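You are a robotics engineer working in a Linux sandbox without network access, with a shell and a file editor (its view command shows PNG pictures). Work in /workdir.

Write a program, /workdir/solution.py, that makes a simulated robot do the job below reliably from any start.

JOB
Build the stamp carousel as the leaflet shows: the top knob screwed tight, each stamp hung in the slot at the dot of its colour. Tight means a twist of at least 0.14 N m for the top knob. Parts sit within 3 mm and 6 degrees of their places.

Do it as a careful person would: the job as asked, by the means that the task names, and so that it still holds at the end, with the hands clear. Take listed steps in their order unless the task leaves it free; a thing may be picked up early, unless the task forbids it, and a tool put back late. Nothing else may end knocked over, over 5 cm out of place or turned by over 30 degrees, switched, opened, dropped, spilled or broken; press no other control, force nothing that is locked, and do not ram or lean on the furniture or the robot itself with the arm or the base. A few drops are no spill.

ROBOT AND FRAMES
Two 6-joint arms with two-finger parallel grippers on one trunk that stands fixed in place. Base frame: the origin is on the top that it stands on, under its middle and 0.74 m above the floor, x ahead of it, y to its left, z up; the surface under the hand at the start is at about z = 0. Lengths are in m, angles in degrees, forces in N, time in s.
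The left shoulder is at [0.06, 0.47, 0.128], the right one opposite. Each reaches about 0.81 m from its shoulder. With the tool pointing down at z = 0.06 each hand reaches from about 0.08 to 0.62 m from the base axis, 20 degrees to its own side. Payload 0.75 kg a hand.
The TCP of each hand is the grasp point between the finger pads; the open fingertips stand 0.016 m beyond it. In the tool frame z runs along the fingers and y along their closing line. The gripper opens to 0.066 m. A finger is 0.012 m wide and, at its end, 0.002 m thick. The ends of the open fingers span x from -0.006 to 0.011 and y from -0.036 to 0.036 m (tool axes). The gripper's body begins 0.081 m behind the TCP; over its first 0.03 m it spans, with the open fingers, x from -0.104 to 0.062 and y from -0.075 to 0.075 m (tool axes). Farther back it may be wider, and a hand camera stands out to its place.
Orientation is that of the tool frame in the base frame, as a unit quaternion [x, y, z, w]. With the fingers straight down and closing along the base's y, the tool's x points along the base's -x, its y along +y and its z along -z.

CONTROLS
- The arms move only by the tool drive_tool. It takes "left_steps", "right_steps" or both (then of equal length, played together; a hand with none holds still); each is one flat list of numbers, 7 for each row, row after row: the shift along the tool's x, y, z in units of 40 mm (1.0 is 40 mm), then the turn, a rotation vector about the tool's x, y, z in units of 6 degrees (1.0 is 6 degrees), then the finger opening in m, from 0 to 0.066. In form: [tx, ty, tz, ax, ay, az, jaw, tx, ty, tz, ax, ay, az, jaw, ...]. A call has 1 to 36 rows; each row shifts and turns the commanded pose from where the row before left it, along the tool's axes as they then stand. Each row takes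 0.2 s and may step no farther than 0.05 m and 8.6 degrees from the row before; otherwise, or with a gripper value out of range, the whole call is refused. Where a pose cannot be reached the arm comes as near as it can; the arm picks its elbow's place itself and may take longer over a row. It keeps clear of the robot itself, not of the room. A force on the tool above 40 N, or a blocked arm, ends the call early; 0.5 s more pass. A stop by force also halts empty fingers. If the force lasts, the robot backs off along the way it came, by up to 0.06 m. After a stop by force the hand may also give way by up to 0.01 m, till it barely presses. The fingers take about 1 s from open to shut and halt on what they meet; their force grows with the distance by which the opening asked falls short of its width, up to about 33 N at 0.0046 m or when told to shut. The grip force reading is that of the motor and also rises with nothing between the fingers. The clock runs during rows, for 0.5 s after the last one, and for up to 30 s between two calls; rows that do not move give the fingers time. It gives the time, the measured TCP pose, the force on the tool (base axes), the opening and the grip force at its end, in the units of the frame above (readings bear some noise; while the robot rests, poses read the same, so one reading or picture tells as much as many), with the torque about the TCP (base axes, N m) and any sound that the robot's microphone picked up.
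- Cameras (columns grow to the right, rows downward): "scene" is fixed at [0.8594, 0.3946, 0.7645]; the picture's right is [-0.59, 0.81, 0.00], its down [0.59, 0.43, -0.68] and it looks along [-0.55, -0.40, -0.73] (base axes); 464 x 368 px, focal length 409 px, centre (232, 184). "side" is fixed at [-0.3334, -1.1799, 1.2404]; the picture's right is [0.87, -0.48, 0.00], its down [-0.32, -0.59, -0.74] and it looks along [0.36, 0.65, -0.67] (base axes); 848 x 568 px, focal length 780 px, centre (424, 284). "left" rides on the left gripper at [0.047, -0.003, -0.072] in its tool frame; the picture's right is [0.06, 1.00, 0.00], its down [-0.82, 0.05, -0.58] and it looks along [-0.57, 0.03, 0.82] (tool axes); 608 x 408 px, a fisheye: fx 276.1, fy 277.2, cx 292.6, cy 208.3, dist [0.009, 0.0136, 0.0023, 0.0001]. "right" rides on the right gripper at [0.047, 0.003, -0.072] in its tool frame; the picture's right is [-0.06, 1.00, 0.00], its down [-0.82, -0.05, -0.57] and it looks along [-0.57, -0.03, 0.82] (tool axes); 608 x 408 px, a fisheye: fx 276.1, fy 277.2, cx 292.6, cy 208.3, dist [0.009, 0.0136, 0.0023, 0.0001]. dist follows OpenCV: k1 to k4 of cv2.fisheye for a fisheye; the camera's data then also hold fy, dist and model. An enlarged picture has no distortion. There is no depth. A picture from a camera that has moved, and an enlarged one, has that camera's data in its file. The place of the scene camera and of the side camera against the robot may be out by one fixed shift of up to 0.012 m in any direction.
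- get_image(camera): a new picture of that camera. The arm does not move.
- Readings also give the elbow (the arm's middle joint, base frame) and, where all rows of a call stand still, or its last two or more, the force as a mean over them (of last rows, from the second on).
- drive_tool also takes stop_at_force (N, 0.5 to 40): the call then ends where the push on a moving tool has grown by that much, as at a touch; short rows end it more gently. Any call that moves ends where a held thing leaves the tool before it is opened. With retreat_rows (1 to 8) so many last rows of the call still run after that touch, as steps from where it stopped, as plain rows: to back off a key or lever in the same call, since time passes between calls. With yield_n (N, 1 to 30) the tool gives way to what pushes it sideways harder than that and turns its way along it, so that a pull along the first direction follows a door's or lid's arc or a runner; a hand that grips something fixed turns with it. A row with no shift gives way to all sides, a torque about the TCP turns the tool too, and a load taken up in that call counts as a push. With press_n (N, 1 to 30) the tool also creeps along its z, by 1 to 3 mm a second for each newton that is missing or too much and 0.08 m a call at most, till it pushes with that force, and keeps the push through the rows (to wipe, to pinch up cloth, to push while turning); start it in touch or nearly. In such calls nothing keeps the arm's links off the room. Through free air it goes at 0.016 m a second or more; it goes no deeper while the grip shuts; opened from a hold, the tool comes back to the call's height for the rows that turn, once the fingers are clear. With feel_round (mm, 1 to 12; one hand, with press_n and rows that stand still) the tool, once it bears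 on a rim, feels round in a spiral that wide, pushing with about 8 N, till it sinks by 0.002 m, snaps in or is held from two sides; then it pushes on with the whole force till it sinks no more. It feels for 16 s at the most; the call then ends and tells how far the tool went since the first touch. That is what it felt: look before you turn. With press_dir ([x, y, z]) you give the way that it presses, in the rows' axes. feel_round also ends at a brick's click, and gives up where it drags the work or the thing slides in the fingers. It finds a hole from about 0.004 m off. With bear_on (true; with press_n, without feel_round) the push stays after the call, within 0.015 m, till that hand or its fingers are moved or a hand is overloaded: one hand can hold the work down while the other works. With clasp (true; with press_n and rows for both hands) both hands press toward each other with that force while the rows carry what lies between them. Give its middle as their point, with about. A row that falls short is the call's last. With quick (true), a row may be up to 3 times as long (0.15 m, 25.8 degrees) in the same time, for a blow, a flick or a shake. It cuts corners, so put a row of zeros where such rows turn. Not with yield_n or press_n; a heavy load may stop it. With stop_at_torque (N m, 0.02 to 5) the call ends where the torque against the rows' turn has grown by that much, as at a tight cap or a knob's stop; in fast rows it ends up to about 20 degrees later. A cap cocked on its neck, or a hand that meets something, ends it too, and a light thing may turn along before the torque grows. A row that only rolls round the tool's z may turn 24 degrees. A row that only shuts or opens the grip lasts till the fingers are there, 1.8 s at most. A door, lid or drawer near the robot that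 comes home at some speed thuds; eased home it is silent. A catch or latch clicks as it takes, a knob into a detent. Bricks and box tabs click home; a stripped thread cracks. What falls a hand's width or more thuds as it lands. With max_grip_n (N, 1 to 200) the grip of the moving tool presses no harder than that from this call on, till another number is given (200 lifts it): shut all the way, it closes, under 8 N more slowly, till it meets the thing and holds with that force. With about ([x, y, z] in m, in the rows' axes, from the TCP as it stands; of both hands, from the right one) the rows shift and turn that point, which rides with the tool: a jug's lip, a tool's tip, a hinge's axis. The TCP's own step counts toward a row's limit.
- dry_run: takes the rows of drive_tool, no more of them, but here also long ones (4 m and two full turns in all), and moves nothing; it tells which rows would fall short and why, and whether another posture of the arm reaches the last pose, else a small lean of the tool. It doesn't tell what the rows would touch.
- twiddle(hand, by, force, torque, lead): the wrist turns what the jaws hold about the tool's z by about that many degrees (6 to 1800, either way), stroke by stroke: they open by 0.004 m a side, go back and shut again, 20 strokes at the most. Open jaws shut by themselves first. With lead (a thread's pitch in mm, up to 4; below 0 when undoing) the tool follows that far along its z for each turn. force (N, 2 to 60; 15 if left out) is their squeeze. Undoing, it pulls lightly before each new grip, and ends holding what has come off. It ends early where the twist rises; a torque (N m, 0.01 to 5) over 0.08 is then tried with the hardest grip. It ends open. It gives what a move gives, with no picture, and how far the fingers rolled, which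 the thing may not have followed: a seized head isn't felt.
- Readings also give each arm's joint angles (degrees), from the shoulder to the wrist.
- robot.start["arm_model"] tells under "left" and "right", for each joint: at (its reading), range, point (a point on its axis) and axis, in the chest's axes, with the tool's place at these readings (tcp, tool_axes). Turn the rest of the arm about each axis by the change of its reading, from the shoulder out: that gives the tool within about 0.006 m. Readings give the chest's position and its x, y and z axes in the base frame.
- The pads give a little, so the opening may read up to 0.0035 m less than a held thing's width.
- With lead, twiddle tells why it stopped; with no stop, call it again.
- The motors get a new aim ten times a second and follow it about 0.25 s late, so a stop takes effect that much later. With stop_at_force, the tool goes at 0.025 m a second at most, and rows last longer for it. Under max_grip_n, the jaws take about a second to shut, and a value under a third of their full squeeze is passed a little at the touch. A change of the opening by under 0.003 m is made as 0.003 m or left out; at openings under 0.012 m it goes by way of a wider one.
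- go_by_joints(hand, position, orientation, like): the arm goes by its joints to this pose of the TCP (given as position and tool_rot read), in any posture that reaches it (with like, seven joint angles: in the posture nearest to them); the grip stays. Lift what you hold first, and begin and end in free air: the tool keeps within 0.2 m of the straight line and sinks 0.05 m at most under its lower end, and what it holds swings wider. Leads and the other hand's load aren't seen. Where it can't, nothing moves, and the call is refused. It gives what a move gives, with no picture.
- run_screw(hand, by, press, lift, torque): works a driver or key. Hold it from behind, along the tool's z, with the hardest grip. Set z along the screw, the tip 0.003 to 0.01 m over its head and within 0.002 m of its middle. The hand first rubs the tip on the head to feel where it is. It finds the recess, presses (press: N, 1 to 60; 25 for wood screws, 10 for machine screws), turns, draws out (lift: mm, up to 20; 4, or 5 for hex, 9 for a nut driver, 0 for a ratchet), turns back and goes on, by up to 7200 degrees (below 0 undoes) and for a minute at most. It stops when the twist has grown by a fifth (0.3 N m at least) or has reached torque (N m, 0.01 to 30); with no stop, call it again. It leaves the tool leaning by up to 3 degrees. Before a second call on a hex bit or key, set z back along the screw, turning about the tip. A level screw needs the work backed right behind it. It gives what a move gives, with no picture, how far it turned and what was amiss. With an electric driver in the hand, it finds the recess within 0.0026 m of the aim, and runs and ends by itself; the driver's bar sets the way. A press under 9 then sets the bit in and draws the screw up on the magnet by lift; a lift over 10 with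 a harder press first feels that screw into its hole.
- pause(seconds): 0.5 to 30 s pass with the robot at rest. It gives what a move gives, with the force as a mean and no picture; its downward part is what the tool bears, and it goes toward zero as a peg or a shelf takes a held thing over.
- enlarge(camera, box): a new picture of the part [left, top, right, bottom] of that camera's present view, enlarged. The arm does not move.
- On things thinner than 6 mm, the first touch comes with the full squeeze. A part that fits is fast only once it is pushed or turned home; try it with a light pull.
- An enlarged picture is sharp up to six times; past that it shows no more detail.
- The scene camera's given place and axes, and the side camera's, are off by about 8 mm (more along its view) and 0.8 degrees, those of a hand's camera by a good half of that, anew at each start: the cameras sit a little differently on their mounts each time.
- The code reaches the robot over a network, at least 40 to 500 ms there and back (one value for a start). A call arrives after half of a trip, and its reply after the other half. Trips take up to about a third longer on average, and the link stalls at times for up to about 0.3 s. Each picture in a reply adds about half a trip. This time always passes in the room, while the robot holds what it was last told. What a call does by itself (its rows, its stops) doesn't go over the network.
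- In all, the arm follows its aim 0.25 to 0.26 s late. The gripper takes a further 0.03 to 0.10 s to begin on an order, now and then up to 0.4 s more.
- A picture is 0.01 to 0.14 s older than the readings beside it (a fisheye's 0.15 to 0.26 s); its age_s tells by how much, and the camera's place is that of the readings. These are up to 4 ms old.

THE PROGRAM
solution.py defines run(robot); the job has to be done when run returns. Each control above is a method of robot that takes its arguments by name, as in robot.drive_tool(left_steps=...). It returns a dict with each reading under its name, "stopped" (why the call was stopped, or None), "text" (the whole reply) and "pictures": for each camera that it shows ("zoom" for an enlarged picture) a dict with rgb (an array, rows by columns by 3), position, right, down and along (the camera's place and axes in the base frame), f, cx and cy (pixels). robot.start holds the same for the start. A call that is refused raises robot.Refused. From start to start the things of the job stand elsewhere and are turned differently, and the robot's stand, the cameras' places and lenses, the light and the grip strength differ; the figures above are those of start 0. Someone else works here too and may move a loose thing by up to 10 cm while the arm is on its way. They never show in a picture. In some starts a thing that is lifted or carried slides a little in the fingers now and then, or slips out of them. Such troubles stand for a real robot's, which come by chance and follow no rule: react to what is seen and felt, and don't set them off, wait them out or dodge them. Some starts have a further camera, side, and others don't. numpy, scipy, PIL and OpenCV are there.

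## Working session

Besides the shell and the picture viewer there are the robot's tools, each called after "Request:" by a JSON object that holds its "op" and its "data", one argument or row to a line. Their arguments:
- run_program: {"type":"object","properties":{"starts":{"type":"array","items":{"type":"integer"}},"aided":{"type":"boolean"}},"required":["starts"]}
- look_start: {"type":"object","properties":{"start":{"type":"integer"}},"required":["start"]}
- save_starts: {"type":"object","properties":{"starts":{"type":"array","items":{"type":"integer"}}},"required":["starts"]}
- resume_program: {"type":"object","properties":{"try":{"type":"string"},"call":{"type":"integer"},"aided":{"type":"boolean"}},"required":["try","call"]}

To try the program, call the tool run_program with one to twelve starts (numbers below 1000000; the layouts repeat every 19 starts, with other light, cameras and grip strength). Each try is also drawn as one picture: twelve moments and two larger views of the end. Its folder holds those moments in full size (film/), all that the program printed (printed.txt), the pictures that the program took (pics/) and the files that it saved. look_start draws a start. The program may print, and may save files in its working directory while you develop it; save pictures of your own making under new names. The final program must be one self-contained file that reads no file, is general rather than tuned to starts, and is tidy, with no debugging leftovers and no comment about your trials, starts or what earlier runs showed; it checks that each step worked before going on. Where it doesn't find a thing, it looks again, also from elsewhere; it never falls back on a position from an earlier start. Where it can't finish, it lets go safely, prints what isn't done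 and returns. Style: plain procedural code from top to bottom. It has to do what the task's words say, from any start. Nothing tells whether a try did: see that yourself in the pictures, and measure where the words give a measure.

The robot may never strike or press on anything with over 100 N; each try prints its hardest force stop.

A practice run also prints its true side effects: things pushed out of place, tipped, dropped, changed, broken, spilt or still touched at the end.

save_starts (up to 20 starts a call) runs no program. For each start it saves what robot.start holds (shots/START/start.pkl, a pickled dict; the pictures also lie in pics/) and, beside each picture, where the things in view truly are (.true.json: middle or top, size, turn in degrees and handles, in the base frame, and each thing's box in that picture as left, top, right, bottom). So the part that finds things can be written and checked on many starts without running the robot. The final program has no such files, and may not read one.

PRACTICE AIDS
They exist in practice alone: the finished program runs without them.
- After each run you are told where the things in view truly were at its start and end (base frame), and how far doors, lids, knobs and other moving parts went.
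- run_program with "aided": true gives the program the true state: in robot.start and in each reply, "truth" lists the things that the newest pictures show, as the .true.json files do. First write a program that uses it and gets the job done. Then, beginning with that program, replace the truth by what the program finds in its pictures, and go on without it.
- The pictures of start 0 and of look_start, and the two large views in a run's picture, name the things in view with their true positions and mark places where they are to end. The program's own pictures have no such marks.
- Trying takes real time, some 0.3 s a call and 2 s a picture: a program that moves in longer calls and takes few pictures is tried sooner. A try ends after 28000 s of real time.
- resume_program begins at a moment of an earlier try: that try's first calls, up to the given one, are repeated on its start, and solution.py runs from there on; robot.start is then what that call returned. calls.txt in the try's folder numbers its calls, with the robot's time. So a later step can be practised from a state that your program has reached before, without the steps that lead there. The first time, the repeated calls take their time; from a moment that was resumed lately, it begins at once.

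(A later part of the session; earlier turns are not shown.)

```bash
cd /workdir && sed -n 1,620p solution.py
```

```text
"""Builds the stamp carousel. Lengths are in m, angles in rad, poses are 4 x 4 matrices."""
from itertools import combinations, product

import cv2
import numpy as np
from scipy.optimize import linear_sum_assignment
from scipy.spatial.transform import Rotation

MM, DEG = 1e-3, np.pi / 180
EX, EY, EZ = np.eye(3)
SIDE = {'left': 1.0, 'right': -1.0}


class Trouble(Exception):
    """A step did not work."""


# ---------------------------------------------------------------- poses

def unit(v):
    return v / (np.linalg.norm(v, axis=-1, keepdims=True) + 1e-12)


def pose(position=(0, 0, 0), rotation=np.eye(3)):
    result = np.eye(4)
    result[:3, :3], result[:3, 3] = rotation, position
    return result


def turn(rotvec):
    return pose(rotation=cv2.Rodrigues(np.asarray(rotvec, float))[0])


def inverse(frame):
    return pose(-frame[:3, 3] @ frame[:3, :3], frame[:3, :3].T)


def apply(frame, points):
    return points @ frame[:3, :3].T + frame[:3, 3]


def nudge(frame, step):
    """The frame shifted by step[:3] and turned about its origin by step[3:], in the outer axes."""
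    return pose(frame[:3, 3] + step[:3], turn(step[3:])[:3, :3] @ frame[:3, :3])


def difference(start, end):
    """The step that nudges start to end."""
    rotation = end[:3, :3] @ start[:3, :3].T
    axis = (rotation[(2, 0, 1), (1, 2, 0)] - rotation[(1, 2, 0), (2, 0, 1)]) / 2
    sine, cosine = np.linalg.norm(axis), (np.trace(rotation) - 1) / 2
    rotvec = axis * np.arctan2(sine, cosine) / (sine + 1e-15) if cosine > 0 else cv2.Rodrigues(rotation)[0].ravel()
    return np.concatenate([end[:3, 3] - start[:3, 3], rotvec])


def pointing_down(position, yaw, pitch=0.0):
    """A tool pose with the fingers down and the camera facing along yaw; pitch makes it look steeper."""
    return pose(position) @ turn(EZ * yaw) @ turn(EY * (np.pi + pitch))


# ---------------------------------------------------------------- arms

UPPER_ARM, FOREARM, WRIST_TO_TCP = np.array([0.0595, 0.0, 0.3]), 0.3, 0.1998
JOINT_LOW = np.array([-170, -98, 10, -110, 10, -170]) * DEG
JOINT_HIGH = np.array([170, 66, 168, 110, 122, 170]) * DEG
FRICTION_LAG = np.array([0.12, 0.6, 0.35, 0.17, 0.28, 0.08]) * DEG
OPEN = 0.066
ARMS = {}


def shoulder(hand):
    return np.array([0.06, 0.47 * SIDE[hand], 0.128])


def other_hand(hand):
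    return 'left' if hand == 'right' else 'right'


def links(hand, q):
    """Frames of the upper arm, the forearm and the tool of an ideal arm."""
    s = SIDE[hand]
    upper = pose(shoulder(hand)) @ turn(-s * q[0] * EZ) @ turn(q[1] * EY)
    fore = upper @ pose(UPPER_ARM) @ turn((q[2] - np.pi / 2) * EY)
    wrist = fore @ pose(FOREARM * EX) @ turn(-s * q[3] * EX) @ turn(q[4] * EY) @ turn(-s * q[5] * EX)
    return upper, fore, wrist @ pose(WRIST_TO_TCP * EX) @ turn(np.pi / 2 * EY)


def ideal_joints(hand, tool):
    """Joint angles of an ideal arm for a tool pose, or None if it is too far away."""
    s = SIDE[hand]
    x, y, z = tool[:3, 3] - WRIST_TO_TCP * tool[:3, 2] - shoulder(hand)
    reach, upper = np.sqrt(x * x + y * y + z * z), np.linalg.norm(UPPER_ARM)
    if not 0.05 < reach < upper + FOREARM:
        return None
    at_shoulder = np.arccos((upper ** 2 + reach ** 2 - FOREARM ** 2) / (2 * upper * reach))
    at_elbow = np.arccos((upper ** 2 + FOREARM ** 2 - reach ** 2) / (2 * upper * FOREARM))
    crook, heading = np.arctan2(UPPER_ARM[0], UPPER_ARM[2]), np.arctan2(y, x)
    lift = np.arctan2(np.hypot(x, y), z) - at_shoulder - crook
    bend = np.pi - at_elbow + crook
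    m = (turn((np.pi / 2 - lift - bend) * EY) @ turn(-heading * EZ) @ tool @ turn(-np.pi / 2 * EY))
    return np.array([-s * heading, lift, bend, -s * np.arctan2(m[1, 0], -m[2, 0]),
                     np.arccos(np.clip(m[0, 0], -1, 1)), -s * np.arctan2(m[0, 1], m[0, 2])])


def stand(errors):
    return nudge(np.eye(4), errors[6:12])


def true_tool(hand, q, errors=None):
    """Where the tool is at these readings; errors are six joint offsets and the stand's misplacement."""
    errors = ARMS[hand]['errors'] if errors is None else errors
    return stand(errors) @ links(hand, q + errors[:6])[2]


def joints_for(hand, tool):
    """The readings at which the tool truly has this pose, or None if it is out of reach."""
    errors = ARMS[hand]['errors']
    q = ideal_joints(hand, inverse(stand(errors)) @ tool)
    if q is None or np.any(q - errors[:6] < JOINT_LOW) or np.any(q - errors[:6] > JOINT_HIGH):
        return None
    return q - errors[:6]


def tool_now(hand):
    return true_tool(hand, ARMS[hand]['q'])


def read_tool(reply, hand):
    return pose(reply[hand + '_position'], Rotation.from_quat(reply[hand + '_tool_rot']).as_matrix())


def take_readings(reply, hand):
    """Notes the opening and the joint angles, which are read both directly and by way of the tool's pose."""
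    coarse = np.delete(reply[hand + '_joint angles'], 2) * DEG
    fine = ideal_joints(hand, read_tool(reply, hand))
    agree = fine is not None and np.abs(fine - coarse).max() < 0.4 * DEG
    ARMS[hand].update(q=0.35 * fine + 0.65 * coarse if agree else coarse, width=reply[hand + '_gripper_width'])


def send(robot, hand, aims, **options):
    """Drives the commanded pose through the aims, a row each."""
    arm, rows = ARMS[hand], []
    for aim in aims:
        step = difference(np.eye(4), inverse(arm['aim']) @ aim)
        parts = int(max(np.linalg.norm(step[:3]) / 0.045, np.linalg.norm(step[3:]) / (8 * DEG))) + 1
        for k in range(1, parts + 1):
            row = difference(np.eye(4), inverse(nudge(np.eye(4), step * (k - 1) / parts))
                             @ nudge(np.eye(4), step * k / parts))
            rows.append([*(row[:3] / 0.04), *(row[3:] / (6 * DEG)), arm['jaw']])
        arm['aim'] = aim
    for first in range(0, len(rows), 36):
        reply = robot.drive_tool(**{hand + '_steps': np.ravel(rows[first:first + 36]).tolist()}, **options)
        take_readings(reply, hand)
        if reply['stopped']:
            break
    return reply


def sag(hand, q):
    """How far the joints give way to gravity."""
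    reach = np.linalg.norm((apply(links(hand, q)[2], -0.15 * EZ) - shoulder(hand))[:2])
    return ARMS[hand]['bias'] + np.array([0, 2.05 * reach, 0.45, 0, 0, 0]) * DEG


def follow(robot, hand, path, learn=True, **options):
    """Runs through joint angles, leading each joint by its sag and its friction."""
    arm, aims = ARMS[hand], []
    before = arm['q']
    for q in path:
        turning = np.abs(q - before) > 0.03 * DEG
        arm['order'] = np.where(turning, q - sag(hand, q) + np.sign(q - before) * FRICTION_LAG, arm['order'])
        before = np.where(turning, q, before)
        aims.append(links(hand, arm['order'])[2])
    reply = send(robot, hand, aims + aims[-1:], **options)
    if learn and not reply['stopped']:
        arm['bias'] = arm['bias'] + 0.4 * (arm['q'] - path[-1])
    return reply


def eased(count):
    """Fractions of a way that start and end gently."""
    return (1 - np.cos(np.pi * np.arange(1, count + 1) / count)) / 2


def row_count(start, end, stride):
    step = difference(start, end)
    return 2 + int(1.5 * max(np.linalg.norm(step[:3]) / stride, np.linalg.norm(step[3:]) / (8 * DEG)))


def straight_path(hand, start, end, stride=0.03):
    """Joint angles along a straight line between two tool poses, or None if part of it is out of reach."""
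    step = difference(start, end)
    path = [joints_for(hand, nudge(start, step * f)) for f in eased(row_count(start, end, stride))]
    if any(q is None for q in path) or np.abs(np.diff(path, axis=0)).max() > 60 * DEG:
        return None
    return path


def swing_path(hand, q_start, q_end):
    count = max(row_count(true_tool(hand, q_start), true_tool(hand, q_end), 0.04),
                int(np.abs(q_end - q_start).max() / (7 * DEG)))
    return [q_start + f * (q_end - q_start) for f in eased(count)]


def aim_is_lost(hand):
    """A call that stops early leaves the commanded pose at the measured one."""
    arm = ARMS[hand]
    arm.update(order=arm['q'], aim=links(hand, arm['q'])[2])


def synchronise(robot, hand):
    """Makes the commanded pose a known one, right where the arm is."""
    arm = ARMS[hand]
    arm['order'] = arm['q'] - sag(hand, arm['q'])
    arm['aim'] = links(hand, arm['order'])[2]
    take_readings(robot.go_by_joints(
        hand=hand, position=arm['aim'][:3, 3].tolist(),
        orientation=Rotation.from_matrix(arm['aim'][:3, :3]).as_quat().tolist(),
        like=np.insert(arm['order'] / DEG, 2, 0.0).tolist()), hand)


def set_up_arm(robot, hand):
    tool, picture = read_tool(robot.start, hand), robot.start['pictures'][hand]
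    mount = inverse(tool) @ given_camera(picture)
    ARMS[hand] = dict(errors=np.zeros(12), bias=np.zeros(6), aim=tool, jaw=OPEN, load=None, way_out=None, busy=False,
                      lens=lens_of(picture), given_mount=mount, mount=mount)
    take_readings(robot.start, hand)


def given_camera(picture):
    axes = np.column_stack([picture['right'], picture['down'], picture['along']])
    return pose(picture['position'], Rotation.from_matrix(axes).as_matrix())


# ---------------------------------------------------------------- the things and their shapes

STACK = ('column', 'bearing', 'plate', 'collar', 'dish', 'knob')
STAMPS = ('brown', 'white', 'purple', 'blue', 'green', 'yellow', 'orange', 'red')
BOARDS = {'parts board': (0.1, 0.125), 'stamp board': (0.09, 0.15)}
BOARD_TOP, ROD_TIP, THREAD_END, PLATE_THICKNESS, DOT_CIRCLE = 0.008, 0.1667, 0.1525, 0.006, 0.04
LEAFLET_DEPTH, LEAFLET_LEAN, LEAFLET_WIDTH, LEAFLET_HEIGHT = 0.193, 0.142, 0.42, 0.265

# Half sections (radius, height) in mm, counter-clockwise. A thing's z runs up its axis from its underside.
SECTIONS = {name: np.array(points) * MM for name, points in {
    'foot': [(0, 2.5), (60, 2.5), (60, 10.5), (58.5, 12), (14, 18), (3.9, 18), (3.9, 165.7), (3, 166.7), (0, 166.7)],
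    'tip': [(0, 153), (3.9, 153), (3.9, 165.7), (3, 166.7), (0, 166.7)],
    'column': [(4.5, 0), (11, 0), (11, 60), (4.5, 60)],
    'bearing': [(4.5, 0), (16, 0), (16, 10), (4.5, 10)],
    'plate': [(4.5, 6), (13, 6), (13, 24), (4.5, 24)],
    'collar': [(4.5, 0), (10, 0), (10, 20), (4.5, 20)],
    'dish': [(4.5, 0), (27, 0), (27, 16), (24, 16), (24, 3), (8, 3), (8, 20), (4.5, 20)],
    'knob': [(0, 14), (4.3, 14), (4.3, 0), (9, 0), (9, 6.2), (15.1, 6.2), (15.1, 16.1), (13, 20.2),
             (7, 21.5), (0, 22)],
    'stamp': [(0, 0), (13.5, 0), (13.5, 3), (15, 3), (15, 14), (14.4, 15.4), (13, 16), (4.5, 16), (4.5, 44), (10, 44),
              (12, 46), (12, 60.4), (11.5, 62.2), (10.2, 63.5), (8.4, 64), (0, 64)]}.items()}
SECTIONS['head'] = np.vstack([(0, 0.044), SECTIONS['stamp'][9:]])
PLATE_TOOTH = np.array([(56, 0), (56, 5.7), (75, 5.7), (79.4, 9.7), (73.9, 30.6)]) * MM
FINGER_CORNERS = np.array([(8.67, 1.66, 16), (8.8, 0, 16), (-1.13, -0.18, 16), (-12.57, 3.02, -15),
                           (14.57, 15.96, -15)]) * MM

# Colours as multiples of the table's, with how far their brightness varies, and a circle (mm) inside the paint.
PAINTS = {'brown': ((0.63, 0.43, 0.33), 0.2), 'white': ((1.25, 1.22, 1.23), 0.17), 'purple': ((0.62, 0.42, 0.79), 0.2),
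          'blue': ((0.37, 0.51, 0.93), 0.2), 'green': ((0.36, 0.68, 0.45), 0.2), 'yellow': ((1.22, 1.02, 0.31), 0.17),
          'orange': ((1.17, 0.63, 0.28), 0.17), 'red': ((0.89, 0.33, 0.28), 0.2), 'foot': ((0.42, 0.47, 0.45), 0.25),
          'column': ((0.9, 0.88, 0.88), 0.6), 'bearing': ((0.92, 0.7, 0.24), 0.4), 'plate': ((0.42, 0.43, 0.46), 0.25),
          'collar': ((0.42, 0.73, 0.8), 0.3), 'dish': ((0.38, 0.39, 0.42), 0.3), 'knob': ((0.36, 0.37, 0.39), 0.3)}
PATCHES = {'stamp': (9.5, 53), 'foot': (40, 14), 'column': (7.7, 50), 'bearing': (11, 7), 'plate': (25, 6),
           'collar': (7.3, 13), 'dish': (17, 5), 'knob': (11, 13)}


def kind(name):
    return 'stamp' if name in STAMPS else name


def title(name):
    return name + ' stamp' * (name in STAMPS)


def ring(radius, height, count, middle=(0.0, 0.0)):
    """Points and tangents of a level circle."""
    angle = np.arange(count) * 2 * np.pi / count
    out = np.column_stack([np.cos(angle), np.sin(angle), 0 * angle])
    return out * radius + [*middle, height], np.cross(EZ, out)


def line(start, end, spacing):
    """Points and tangents of a straight edge."""
    start, end = np.asarray(start, float), np.asarray(end, float)
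    count = int(np.linalg.norm(end - start) / spacing) + 1
    points = start + np.outer((np.arange(count) + 0.5) / count, end - start)
    return points, np.tile(unit(end - start), (count, 1))


def joined(edges):
    return tuple(np.concatenate(part) for part in zip(*edges))


def within(section, points):
    radius, height = np.hypot(points[..., 0], points[..., 1]), points[..., 2]
    inside = np.zeros(radius.shape, bool)
    for (r0, z0), (r1, z1) in zip(section, np.roll(section, -1, 0)):
        if z0 != z1:
            inside ^= ((z0 > height) != (z1 > height)) & (radius < r0 + (height - z0) * (r1 - r0) / (z1 - z0))
    return inside


def unhidden(section, edges, eye):
    points, tangents = edges
    steps = np.geomspace(0.0015, np.hypot(2 * section[:, 0].max(), section[:, 1].max()), 20)
    seen = ~within(section, points[:, None] + unit(eye - points)[:, None] * steps[:, None]).any(1)
    return points[seen], tangents[seen]


def turned_edges(section, eye, spacing):
    """Silhouette and sharp rims of a turned solid."""
    sides = np.roll(section, -1, 0) - section
    normals = unit(sides[:, ::-1] * [1, -1])
    away, heading = np.hypot(eye[0], eye[1]) + 1e-9, np.arctan2(eye[1], eye[0])
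    edges = []
    for i, (radius, height) in enumerate(section):
        if radius > 0:
            points, tangents = ring(radius, height, max(16, int(2 * np.pi * radius / spacing)))
            sight = np.column_stack([points[:, :2] @ eye[:2] / radius - radius, eye[2] - points[:, 2]])
            before, after = sight @ normals[i - 1] > 0, sight @ normals[i] > 0
            convex, sharp = sides[i] @ normals[i - 1] < 0, normals[i - 1] @ normals[i] < 0.68
            keep = (before != after) & convex | before & after & sharp
            edges.append((points[keep], tangents[keep]))
        if normals[i, 0] > 1e-6:
            cosine = (radius - normals[i, 1] * (eye[2] - height) / normals[i, 0]) / away
            for angle in heading + np.arccos(cosine) * np.array([1, -1]) if abs(cosine) < 1 else ():
                ends = [(r * np.cos(angle), r * np.sin(angle), z) for r, z in (section[i], section[i] + sides[i])]
                edges.append(line(*ends, spacing))
    return joined(edges)


def middle(name, frame):
    return apply(frame, EZ * SECTIONS[kind(name)][:, 1].max() / 2)


def flipped(name, frame):
    return frame @ pose(EZ * SECTIONS[kind(name)][:, 1].max()) @ turn(EX * np.pi)


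def is_lying(frame):
    return bool(abs(frame[2, 2]) < 0.5)


def patch(name):
    return ring(*np.array(PATCHES[kind(name)]) * MM, 16)[0]


def dot_middles():
    return ring(DOT_CIRCLE, PLATE_THICKNESS, 8)[0]


def plate_edges(eye, spacing):
    """The slotted rim and the dots; a slot and its dot lie along the plate's x."""
    half = np.column_stack([PLATE_TOOTH, np.zeros(len(PLATE_TOOTH))])
    tooth = np.vstack([half[:0:-1] * [1, -1, 1], half[1:-1]])
    corners = np.vstack([apply(turn(EZ * k * 45 * DEG), tooth) for k in range(8)])
    edges = [ring(0.0075, PLATE_THICKNESS, max(12, int(0.047 / spacing)), dot[:2]) for dot in dot_middles()]
    for start, end in zip(corners, np.roll(corners, -1, 0)):
        far_side = np.cross(end - start, EZ) @ (eye - start) * np.sign(eye[2]) < 0
        lift = EZ * PLATE_THICKNESS * (far_side == (eye[2] > 0))
        edges.append(line(start + lift, end + lift, spacing))
    return joined(edges)


def outline(name, eye, spacing):
    """Points and tangents, in the thing's frame, of the edges that show from the eye."""
    if name in BOARDS:
        corners = np.array([(1, 1, 1), (-1, 1, 1), (-1, -1, 1), (1, -1, 1)]) * [*BOARDS[name], BOARD_TOP - MM]
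        return joined([line(a, b, 2 * spacing) for a, b in zip(corners, np.roll(corners, 1, 0))])
    if name == 'leaflet':
        return leaflet_edges(3 * spacing)
    section = SECTIONS[kind(name)]
    edges = [turned_edges(section, eye, spacing)]
    if name == 'plate':
        edges.append(plate_edges(eye, 1.5 * spacing))
    if name == 'knob':
        edges.append(ring(*section[6], max(16, int(0.094 / spacing))))
    return unhidden(section, joined(edges), eye)


def on_leaflet(across, up):
    """The point of the printed face at these fractions of its width and height; it faces along -x."""
    return np.array([up * LEAFLET_LEAN - LEAFLET_DEPTH / 2, (0.5 - across) * LEAFLET_WIDTH, up * LEAFLET_HEIGHT])


def leaflet_edges(spacing):
    """The sheet's border and the rules between its panels."""
    rules = [((0, up), (1, up)) for up in (0, 0.335, 0.633, 1)]
    rules += [((across, 0), (across, 1)) for across in (0, 0.26, 1)]
    rules += [((across, 0.335), (across, 0.92)) for across in (0.5, 0.74)]
    return joined([line(on_leaflet(*start), on_leaflet(*end), spacing) for start, end in rules])


def finger_edges(width):
    """Edges of both fingers that stand against the background, in the tool's frame."""
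    outer, inner, back, back_up, outer_up = FINGER_CORNERS + EY * width / 2
    points, tangents = joined([line(0.8 * inner + 0.2 * back, 0.2 * inner + 0.8 * back, 0.5 * MM),
                               line(0.95 * back + 0.05 * back_up, back_up, 1.3 * MM),
                               line(0.95 * outer + 0.05 * outer_up, outer_up, 1.3 * MM)])
    return joined([(points, tangents), (points * [1, -1, 1], tangents * [1, -1, 1])])


# ---------------------------------------------------------------- pictures

def project(view, points, camera=None):
    """Pixel positions of points."""
    local = apply(inverse(view['camera'] if camera is None else camera), points)
    if view['bend'] is None:
        flat = local[..., :2] / np.maximum(local[..., 2:], 1e-3)
    else:
        off_axis = np.hypot(local[..., :1], local[..., 1:2]) + 1e-12
        angle = np.arctan2(off_axis, local[..., 2:])
        flat = local[..., :2] / off_axis * angle * np.polyval(view['bend'], angle * angle)
    return flat * view['focal'] + view['centre']


def sample(image, pixels):
    """Interpolated values; zero outside the picture."""
    if pixels.size == 0:
        return np.zeros(pixels.shape[:-1] + image.shape[2:], np.float32)
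    spots = np.clip(pixels, -9999, 9999).astype(np.float32).reshape(-1, pixels.shape[-2], 2)
    return cv2.remap(image, spots, None, cv2.INTER_LINEAR).reshape(pixels.shape[:-1] + image.shape[2:])


def clear_of_fingers(view):
    """One where the picture shows the room, zero where it shows the fingers or ends."""
    mask = np.zeros(view['size'][::-1], np.uint8)
    mask[3:-3, 3:-3] = 1
    outer, inner, back, back_up, outer_up = FINGER_CORNERS
    root = np.array([(-25, 5, -50), (-20, 8, -85), (20, 50, -85), (26, 31, -51), (26, 27, -43), (26, 12, -43)]) * MM
    corners = np.array([outer + (EX + EY + EZ) * MM, inner + (EX - EY + EZ) * MM, back - (EX + EY - EZ) * MM,
                        back_up - EY * MM, *root, outer_up + EX * MM]) + EY * view['width'] / 2
    border = joined([line(a, b, 0.004) for a, b in zip(corners, np.roll(corners, -1, 0))])[0]
    for side in (1, -1):
        pixels = project(view, border * [1, side, 1], ARMS[view['hand']]['mount'])
        cv2.fillPoly(mask, [np.clip(pixels, -9999, 9999).round().astype(np.int32)], 0)
    return cv2.erode(mask, np.ones((5, 5), np.uint8)).astype(np.float32)


def without(view, names):
    """The view with these things blanked out as well."""
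    clear = view['clear'].copy()
    for name in names:
        for radius, bottom, top in HULLS[kind(name)]:
            rims = np.vstack([ring(radius + MM, height, 32)[0] for height in (bottom - MM, top + MM)])
            pixels = np.clip(project(view, apply(frame_of(name), rims)), -9999, 9999)
            cv2.fillConvexPoly(clear, cv2.convexHull(pixels.round().astype(np.int32)), 0)
    return dict(view, clear=clear)


def place_camera(view):
    view['camera'] = true_tool(view['hand'], view['q']) @ ARMS[view['hand']]['mount']
    view['clear'] = clear_of_fingers(view)


def lens_of(picture):
    return dict(size=np.array(picture['rgb'].shape[1::-1]),
                focal=np.array([picture['f'], picture.get('fy', picture['f'])]),
                centre=np.array([picture['cx'], picture['cy']]) - 0.5,
                bend=np.r_[picture['dist'][::-1], 1.0] if picture.get('model') == 'fisheye' else None)


def make_view(hand, picture):
    arm = ARMS[hand]
    q = ideal_joints(hand, given_camera(picture) @ inverse(arm['given_mount']))
    rgb = np.ascontiguousarray(picture['rgb'], np.uint8)
    if q is not None and np.abs(q - arm['q']).max() < DEG:
        arm['q'] = q
    lab = cv2.cvtColor(rgb / np.float32(255), cv2.COLOR_RGB2Lab) * np.float32([1, 1.5, 1.5])
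    view = dict(hand=hand, q=arm['q'], width=arm['width'], rgb=rgb, lab=lab, **lens_of(picture))
    view['grain'] = grain(lab, *((1.6, 0.5) if view['bend'] is None else (1.0, 0.8)))
    place_camera(view)
    return view


def look(robot, hand):
    return make_view(hand, robot.get_image(camera=hand)['pictures'][hand])


def look_closely(robot, hand, point, radius):
    """An enlarged picture of what lies within the radius of a point."""
    lens, camera = ARMS[hand]['lens'], tool_now(hand) @ ARMS[hand]['mount']
    half = np.clip(lens['focal'][0] * radius / np.linalg.norm(point - camera[:3, 3]), 45, 150)
    centre = np.clip(project(lens, point, camera), half, lens['size'] - half)
    box = np.round(np.r_[centre - half, centre + half]).astype(int).tolist()
    return make_view(hand, robot.enlarge(camera=hand, box=box)['pictures']['zoom'])


def grain(lab, blur, faint):
    """Edge directions as doubled angles (cosine, sine), of length near one on any clear edge."""
    smooth = cv2.GaussianBlur(lab, (0, 0), blur)
    gx, gy = cv2.Sobel(smooth, -1, 1, 0) / 8, cv2.Sobel(smooth, -1, 0, 1) / 8
    xx, yy, xy = (gx * gx).sum(2), (gy * gy).sum(2), (gx * gy).sum(2)
    return np.dstack([xx - yy, 2 * xy]) / (xx + yy + faint ** 2)[..., None]


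def doubled(directions):
    x, y = directions[..., 0], directions[..., 1]
    return np.stack([x * x - y * y, 2 * x * y], -1)


def colour_at(points, views):
    spots = [(view, project(view, points)) for view in views]
    return np.median(np.concatenate([sample(view['rgb'], pixels)[sample(view['clear'], pixels) > 0.9]
                                     for view, pixels in spots]), axis=0)


def learn_table_colour(hand, views):
    """Notes how the hand's camera shows the table. If that is too bright for it, it is reckoned from the dark foot."""
    views = [view for view in views if view['hand'] == hand]
    colour = colour_at(np.array(list(product(np.arange(0.08, 0.22, 0.01), np.arange(-0.12, 0.12, 0.01), [0]))), views)
    if colour.max() > 245 and 'foot' in WORLD:
        colour = colour_at(apply(WORLD['foot'], patch('foot')), views) / np.float32(PAINTS['foot'][0])
    ARMS[hand]['table colour'] = colour


def tints(view, pixels):
    """Logarithms, taken against the table's colour, of the colours and of the brightest that the camera can show."""
    colours = sample(view['rgb'], pixels)
    both = np.concatenate([colours, np.full_like(colours, 255)], axis=-1)
    return np.log(both / np.tile(ARMS[view['hand']]['table colour'], 2) + np.float32(0.05))


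def paint_miss(name, tint):
    """Squared distance of tints from a paint; shade and gloss count less than hue."""
    colour, shade = PAINTS[name]
    paint = np.log(np.array(colour) + 0.05)
    hue = unit(paint - paint.mean())
    strength = hue @ paint
    scales = np.array([np.full(3, 1 / 3) / shade, hue / (0.05 + 0.22 * strength),
                       np.cross(hue, unit(np.ones(3))) / (0.05 + 0.04 * strength)])
    return (((tint[..., :3] - np.minimum(paint, tint[..., 3:])) @ scales.T) ** 2).sum(-1)


def paint_match(name, tint):
    return 1 / (1 + (paint_miss(name, tint) / 9) ** 2)


# ---------------------------------------------------------------- fitting shapes to edges

WIDE, NARROW = (8, 5, 3, 2, 1.2, 0.7), (3, 2, 1.2, 0.7)  # How far (mm) an edge is sought in each round of a fit.


def shown_edges(view, name, frame):
    """The visible edge points of a thing: (own frame, pixels, normals in the picture, share in view)."""
    eye = apply(inverse(frame), view['camera'][:3, 3])
    if name == 'fingers':
        points, tangents = finger_edges(view['width'])
    else:
        points, tangents = outline(name, eye, max(0.7 * MM, 2 * np.linalg.norm(eye) / view['focal'][0]))
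    pixels = project(view, apply(frame, points))
    along = unit(project(view, apply(frame, points + 1e-4 * tangents)) - pixels)
    seen = sample(np.ones_like(view['clear']) if name == 'fingers' else view['clear'], pixels) > 0.9
    return points[seen], pixels[seen], along[seen, ::-1] * [1, -1], seen.mean()


def match_edges(view, name, frame, reach):
    """For each visible edge point, the picture's best edge within reach (m) across it."""
    points, pixels, normals, _ = shown_edges(view, name, frame)
    if len(points) < 8:
        return None
    placed = apply(frame, points)
    rate = np.column_stack([((project(view, placed + 1e-5 * e) - pixels) * normals).sum(1) / 1e-5 for e in np.eye(3)])
    scale = np.linalg.norm(rate, axis=1)
    span = max(1.5, reach * np.median(scale))
    offsets = np.arange(-int(span) - 3, int(span) + 4.0)
    across = pixels[:, None] + normals[:, None] * offsets[:, None]
    along = normals[:, None, ::-1] * [1, -1]
    colours = sum(sample(view['lab'], across + k * along) for k in (-1, 0, 1)) / 3
    slope = np.linalg.norm(colours[:, 2:] - colours[:, :-2], axis=2) / 2
    left, middle, right = slope[:, :-2], slope[:, 1:-1], slope[:, 2:]
    peak = (middle >= left) & (middle > right)
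    if name != 'fingers':
        peak &= sample(view['clear'], across[:, 2:-2]) > 0.5
    merit = peak * np.sqrt(middle) * np.exp(-0.5 * (offsets[2:-2] / span) ** 2)
    best = np.arange(len(points)), merit.argmax(1)
    found = offsets[2:-2][best[1]] + (0.5 * (left - right) / np.minimum(left - 2 * middle + right, -1e-6))[best]
    return dict(view=view, name=name, points=points, pixels=pixels + normals * found[:, None], normals=normals,
                weight=np.minimum(middle[best] / 2.5, 1) * peak[best], gap=found / scale, scale=scale,
                slope=np.hstack([rate, np.cross(placed - frame[:3, 3], rate)]) / scale[:, None],
                blur=np.maximum(0.25 * span, 0.5) / scale)


def fit(name, guess, views, shift, tilt, reaches):
    """Fits a thing to the edges in the views. The guess may be off by shift (mm) and tilt (degrees) per axis."""
    spread = np.r_[np.broadcast_to(shift, 3) * MM, np.broadcast_to(tilt, 3) * DEG]
    frame = guess
    for reach in reaches:
        matches = [m for m in (match_edges(view, name, frame, reach * MM) for view in views) if m]
        if not matches:
            return guess
        slope, gap, weight, blur = (np.concatenate([m[key] for m in matches])
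                                    for key in ('slope', 'gap', 'weight', 'blur'))
        step, back = np.zeros(6), difference(frame, guess)
        for _ in range(5):
            trust = 0.1 * weight / (blur ** 2 + (gap - slope @ step) ** 2)
            step = np.linalg.solve(slope.T @ (slope * trust[:, None]) + np.diag(spread ** -2),
                                   slope.T @ (trust * gap) + back / spread ** 2)
        frame = nudge(frame, step)
    return frame


def edge_support(view, name, frame):
    """How well the picture's edges follow the thing's (0 to 1), and the share of it in view."""
    _, pixels, normals, share = shown_edges(view, name, frame)
    if len(pixels) < 8:
        return 0.0, 0.0
    return float((sample(view['grain'], pixels) * doubled(normals)).sum(1).mean()), share


def quality(name, frame, views, shape=None):
    """How well the views show this thing, or this part of its shape, in this pose, by edges and paint (0 to 1)."""
    total = weights = 0.0
    for view in views:
        support, share = edge_support(view, shape or name, frame)
        if name in PAINTS and share > 0:
```

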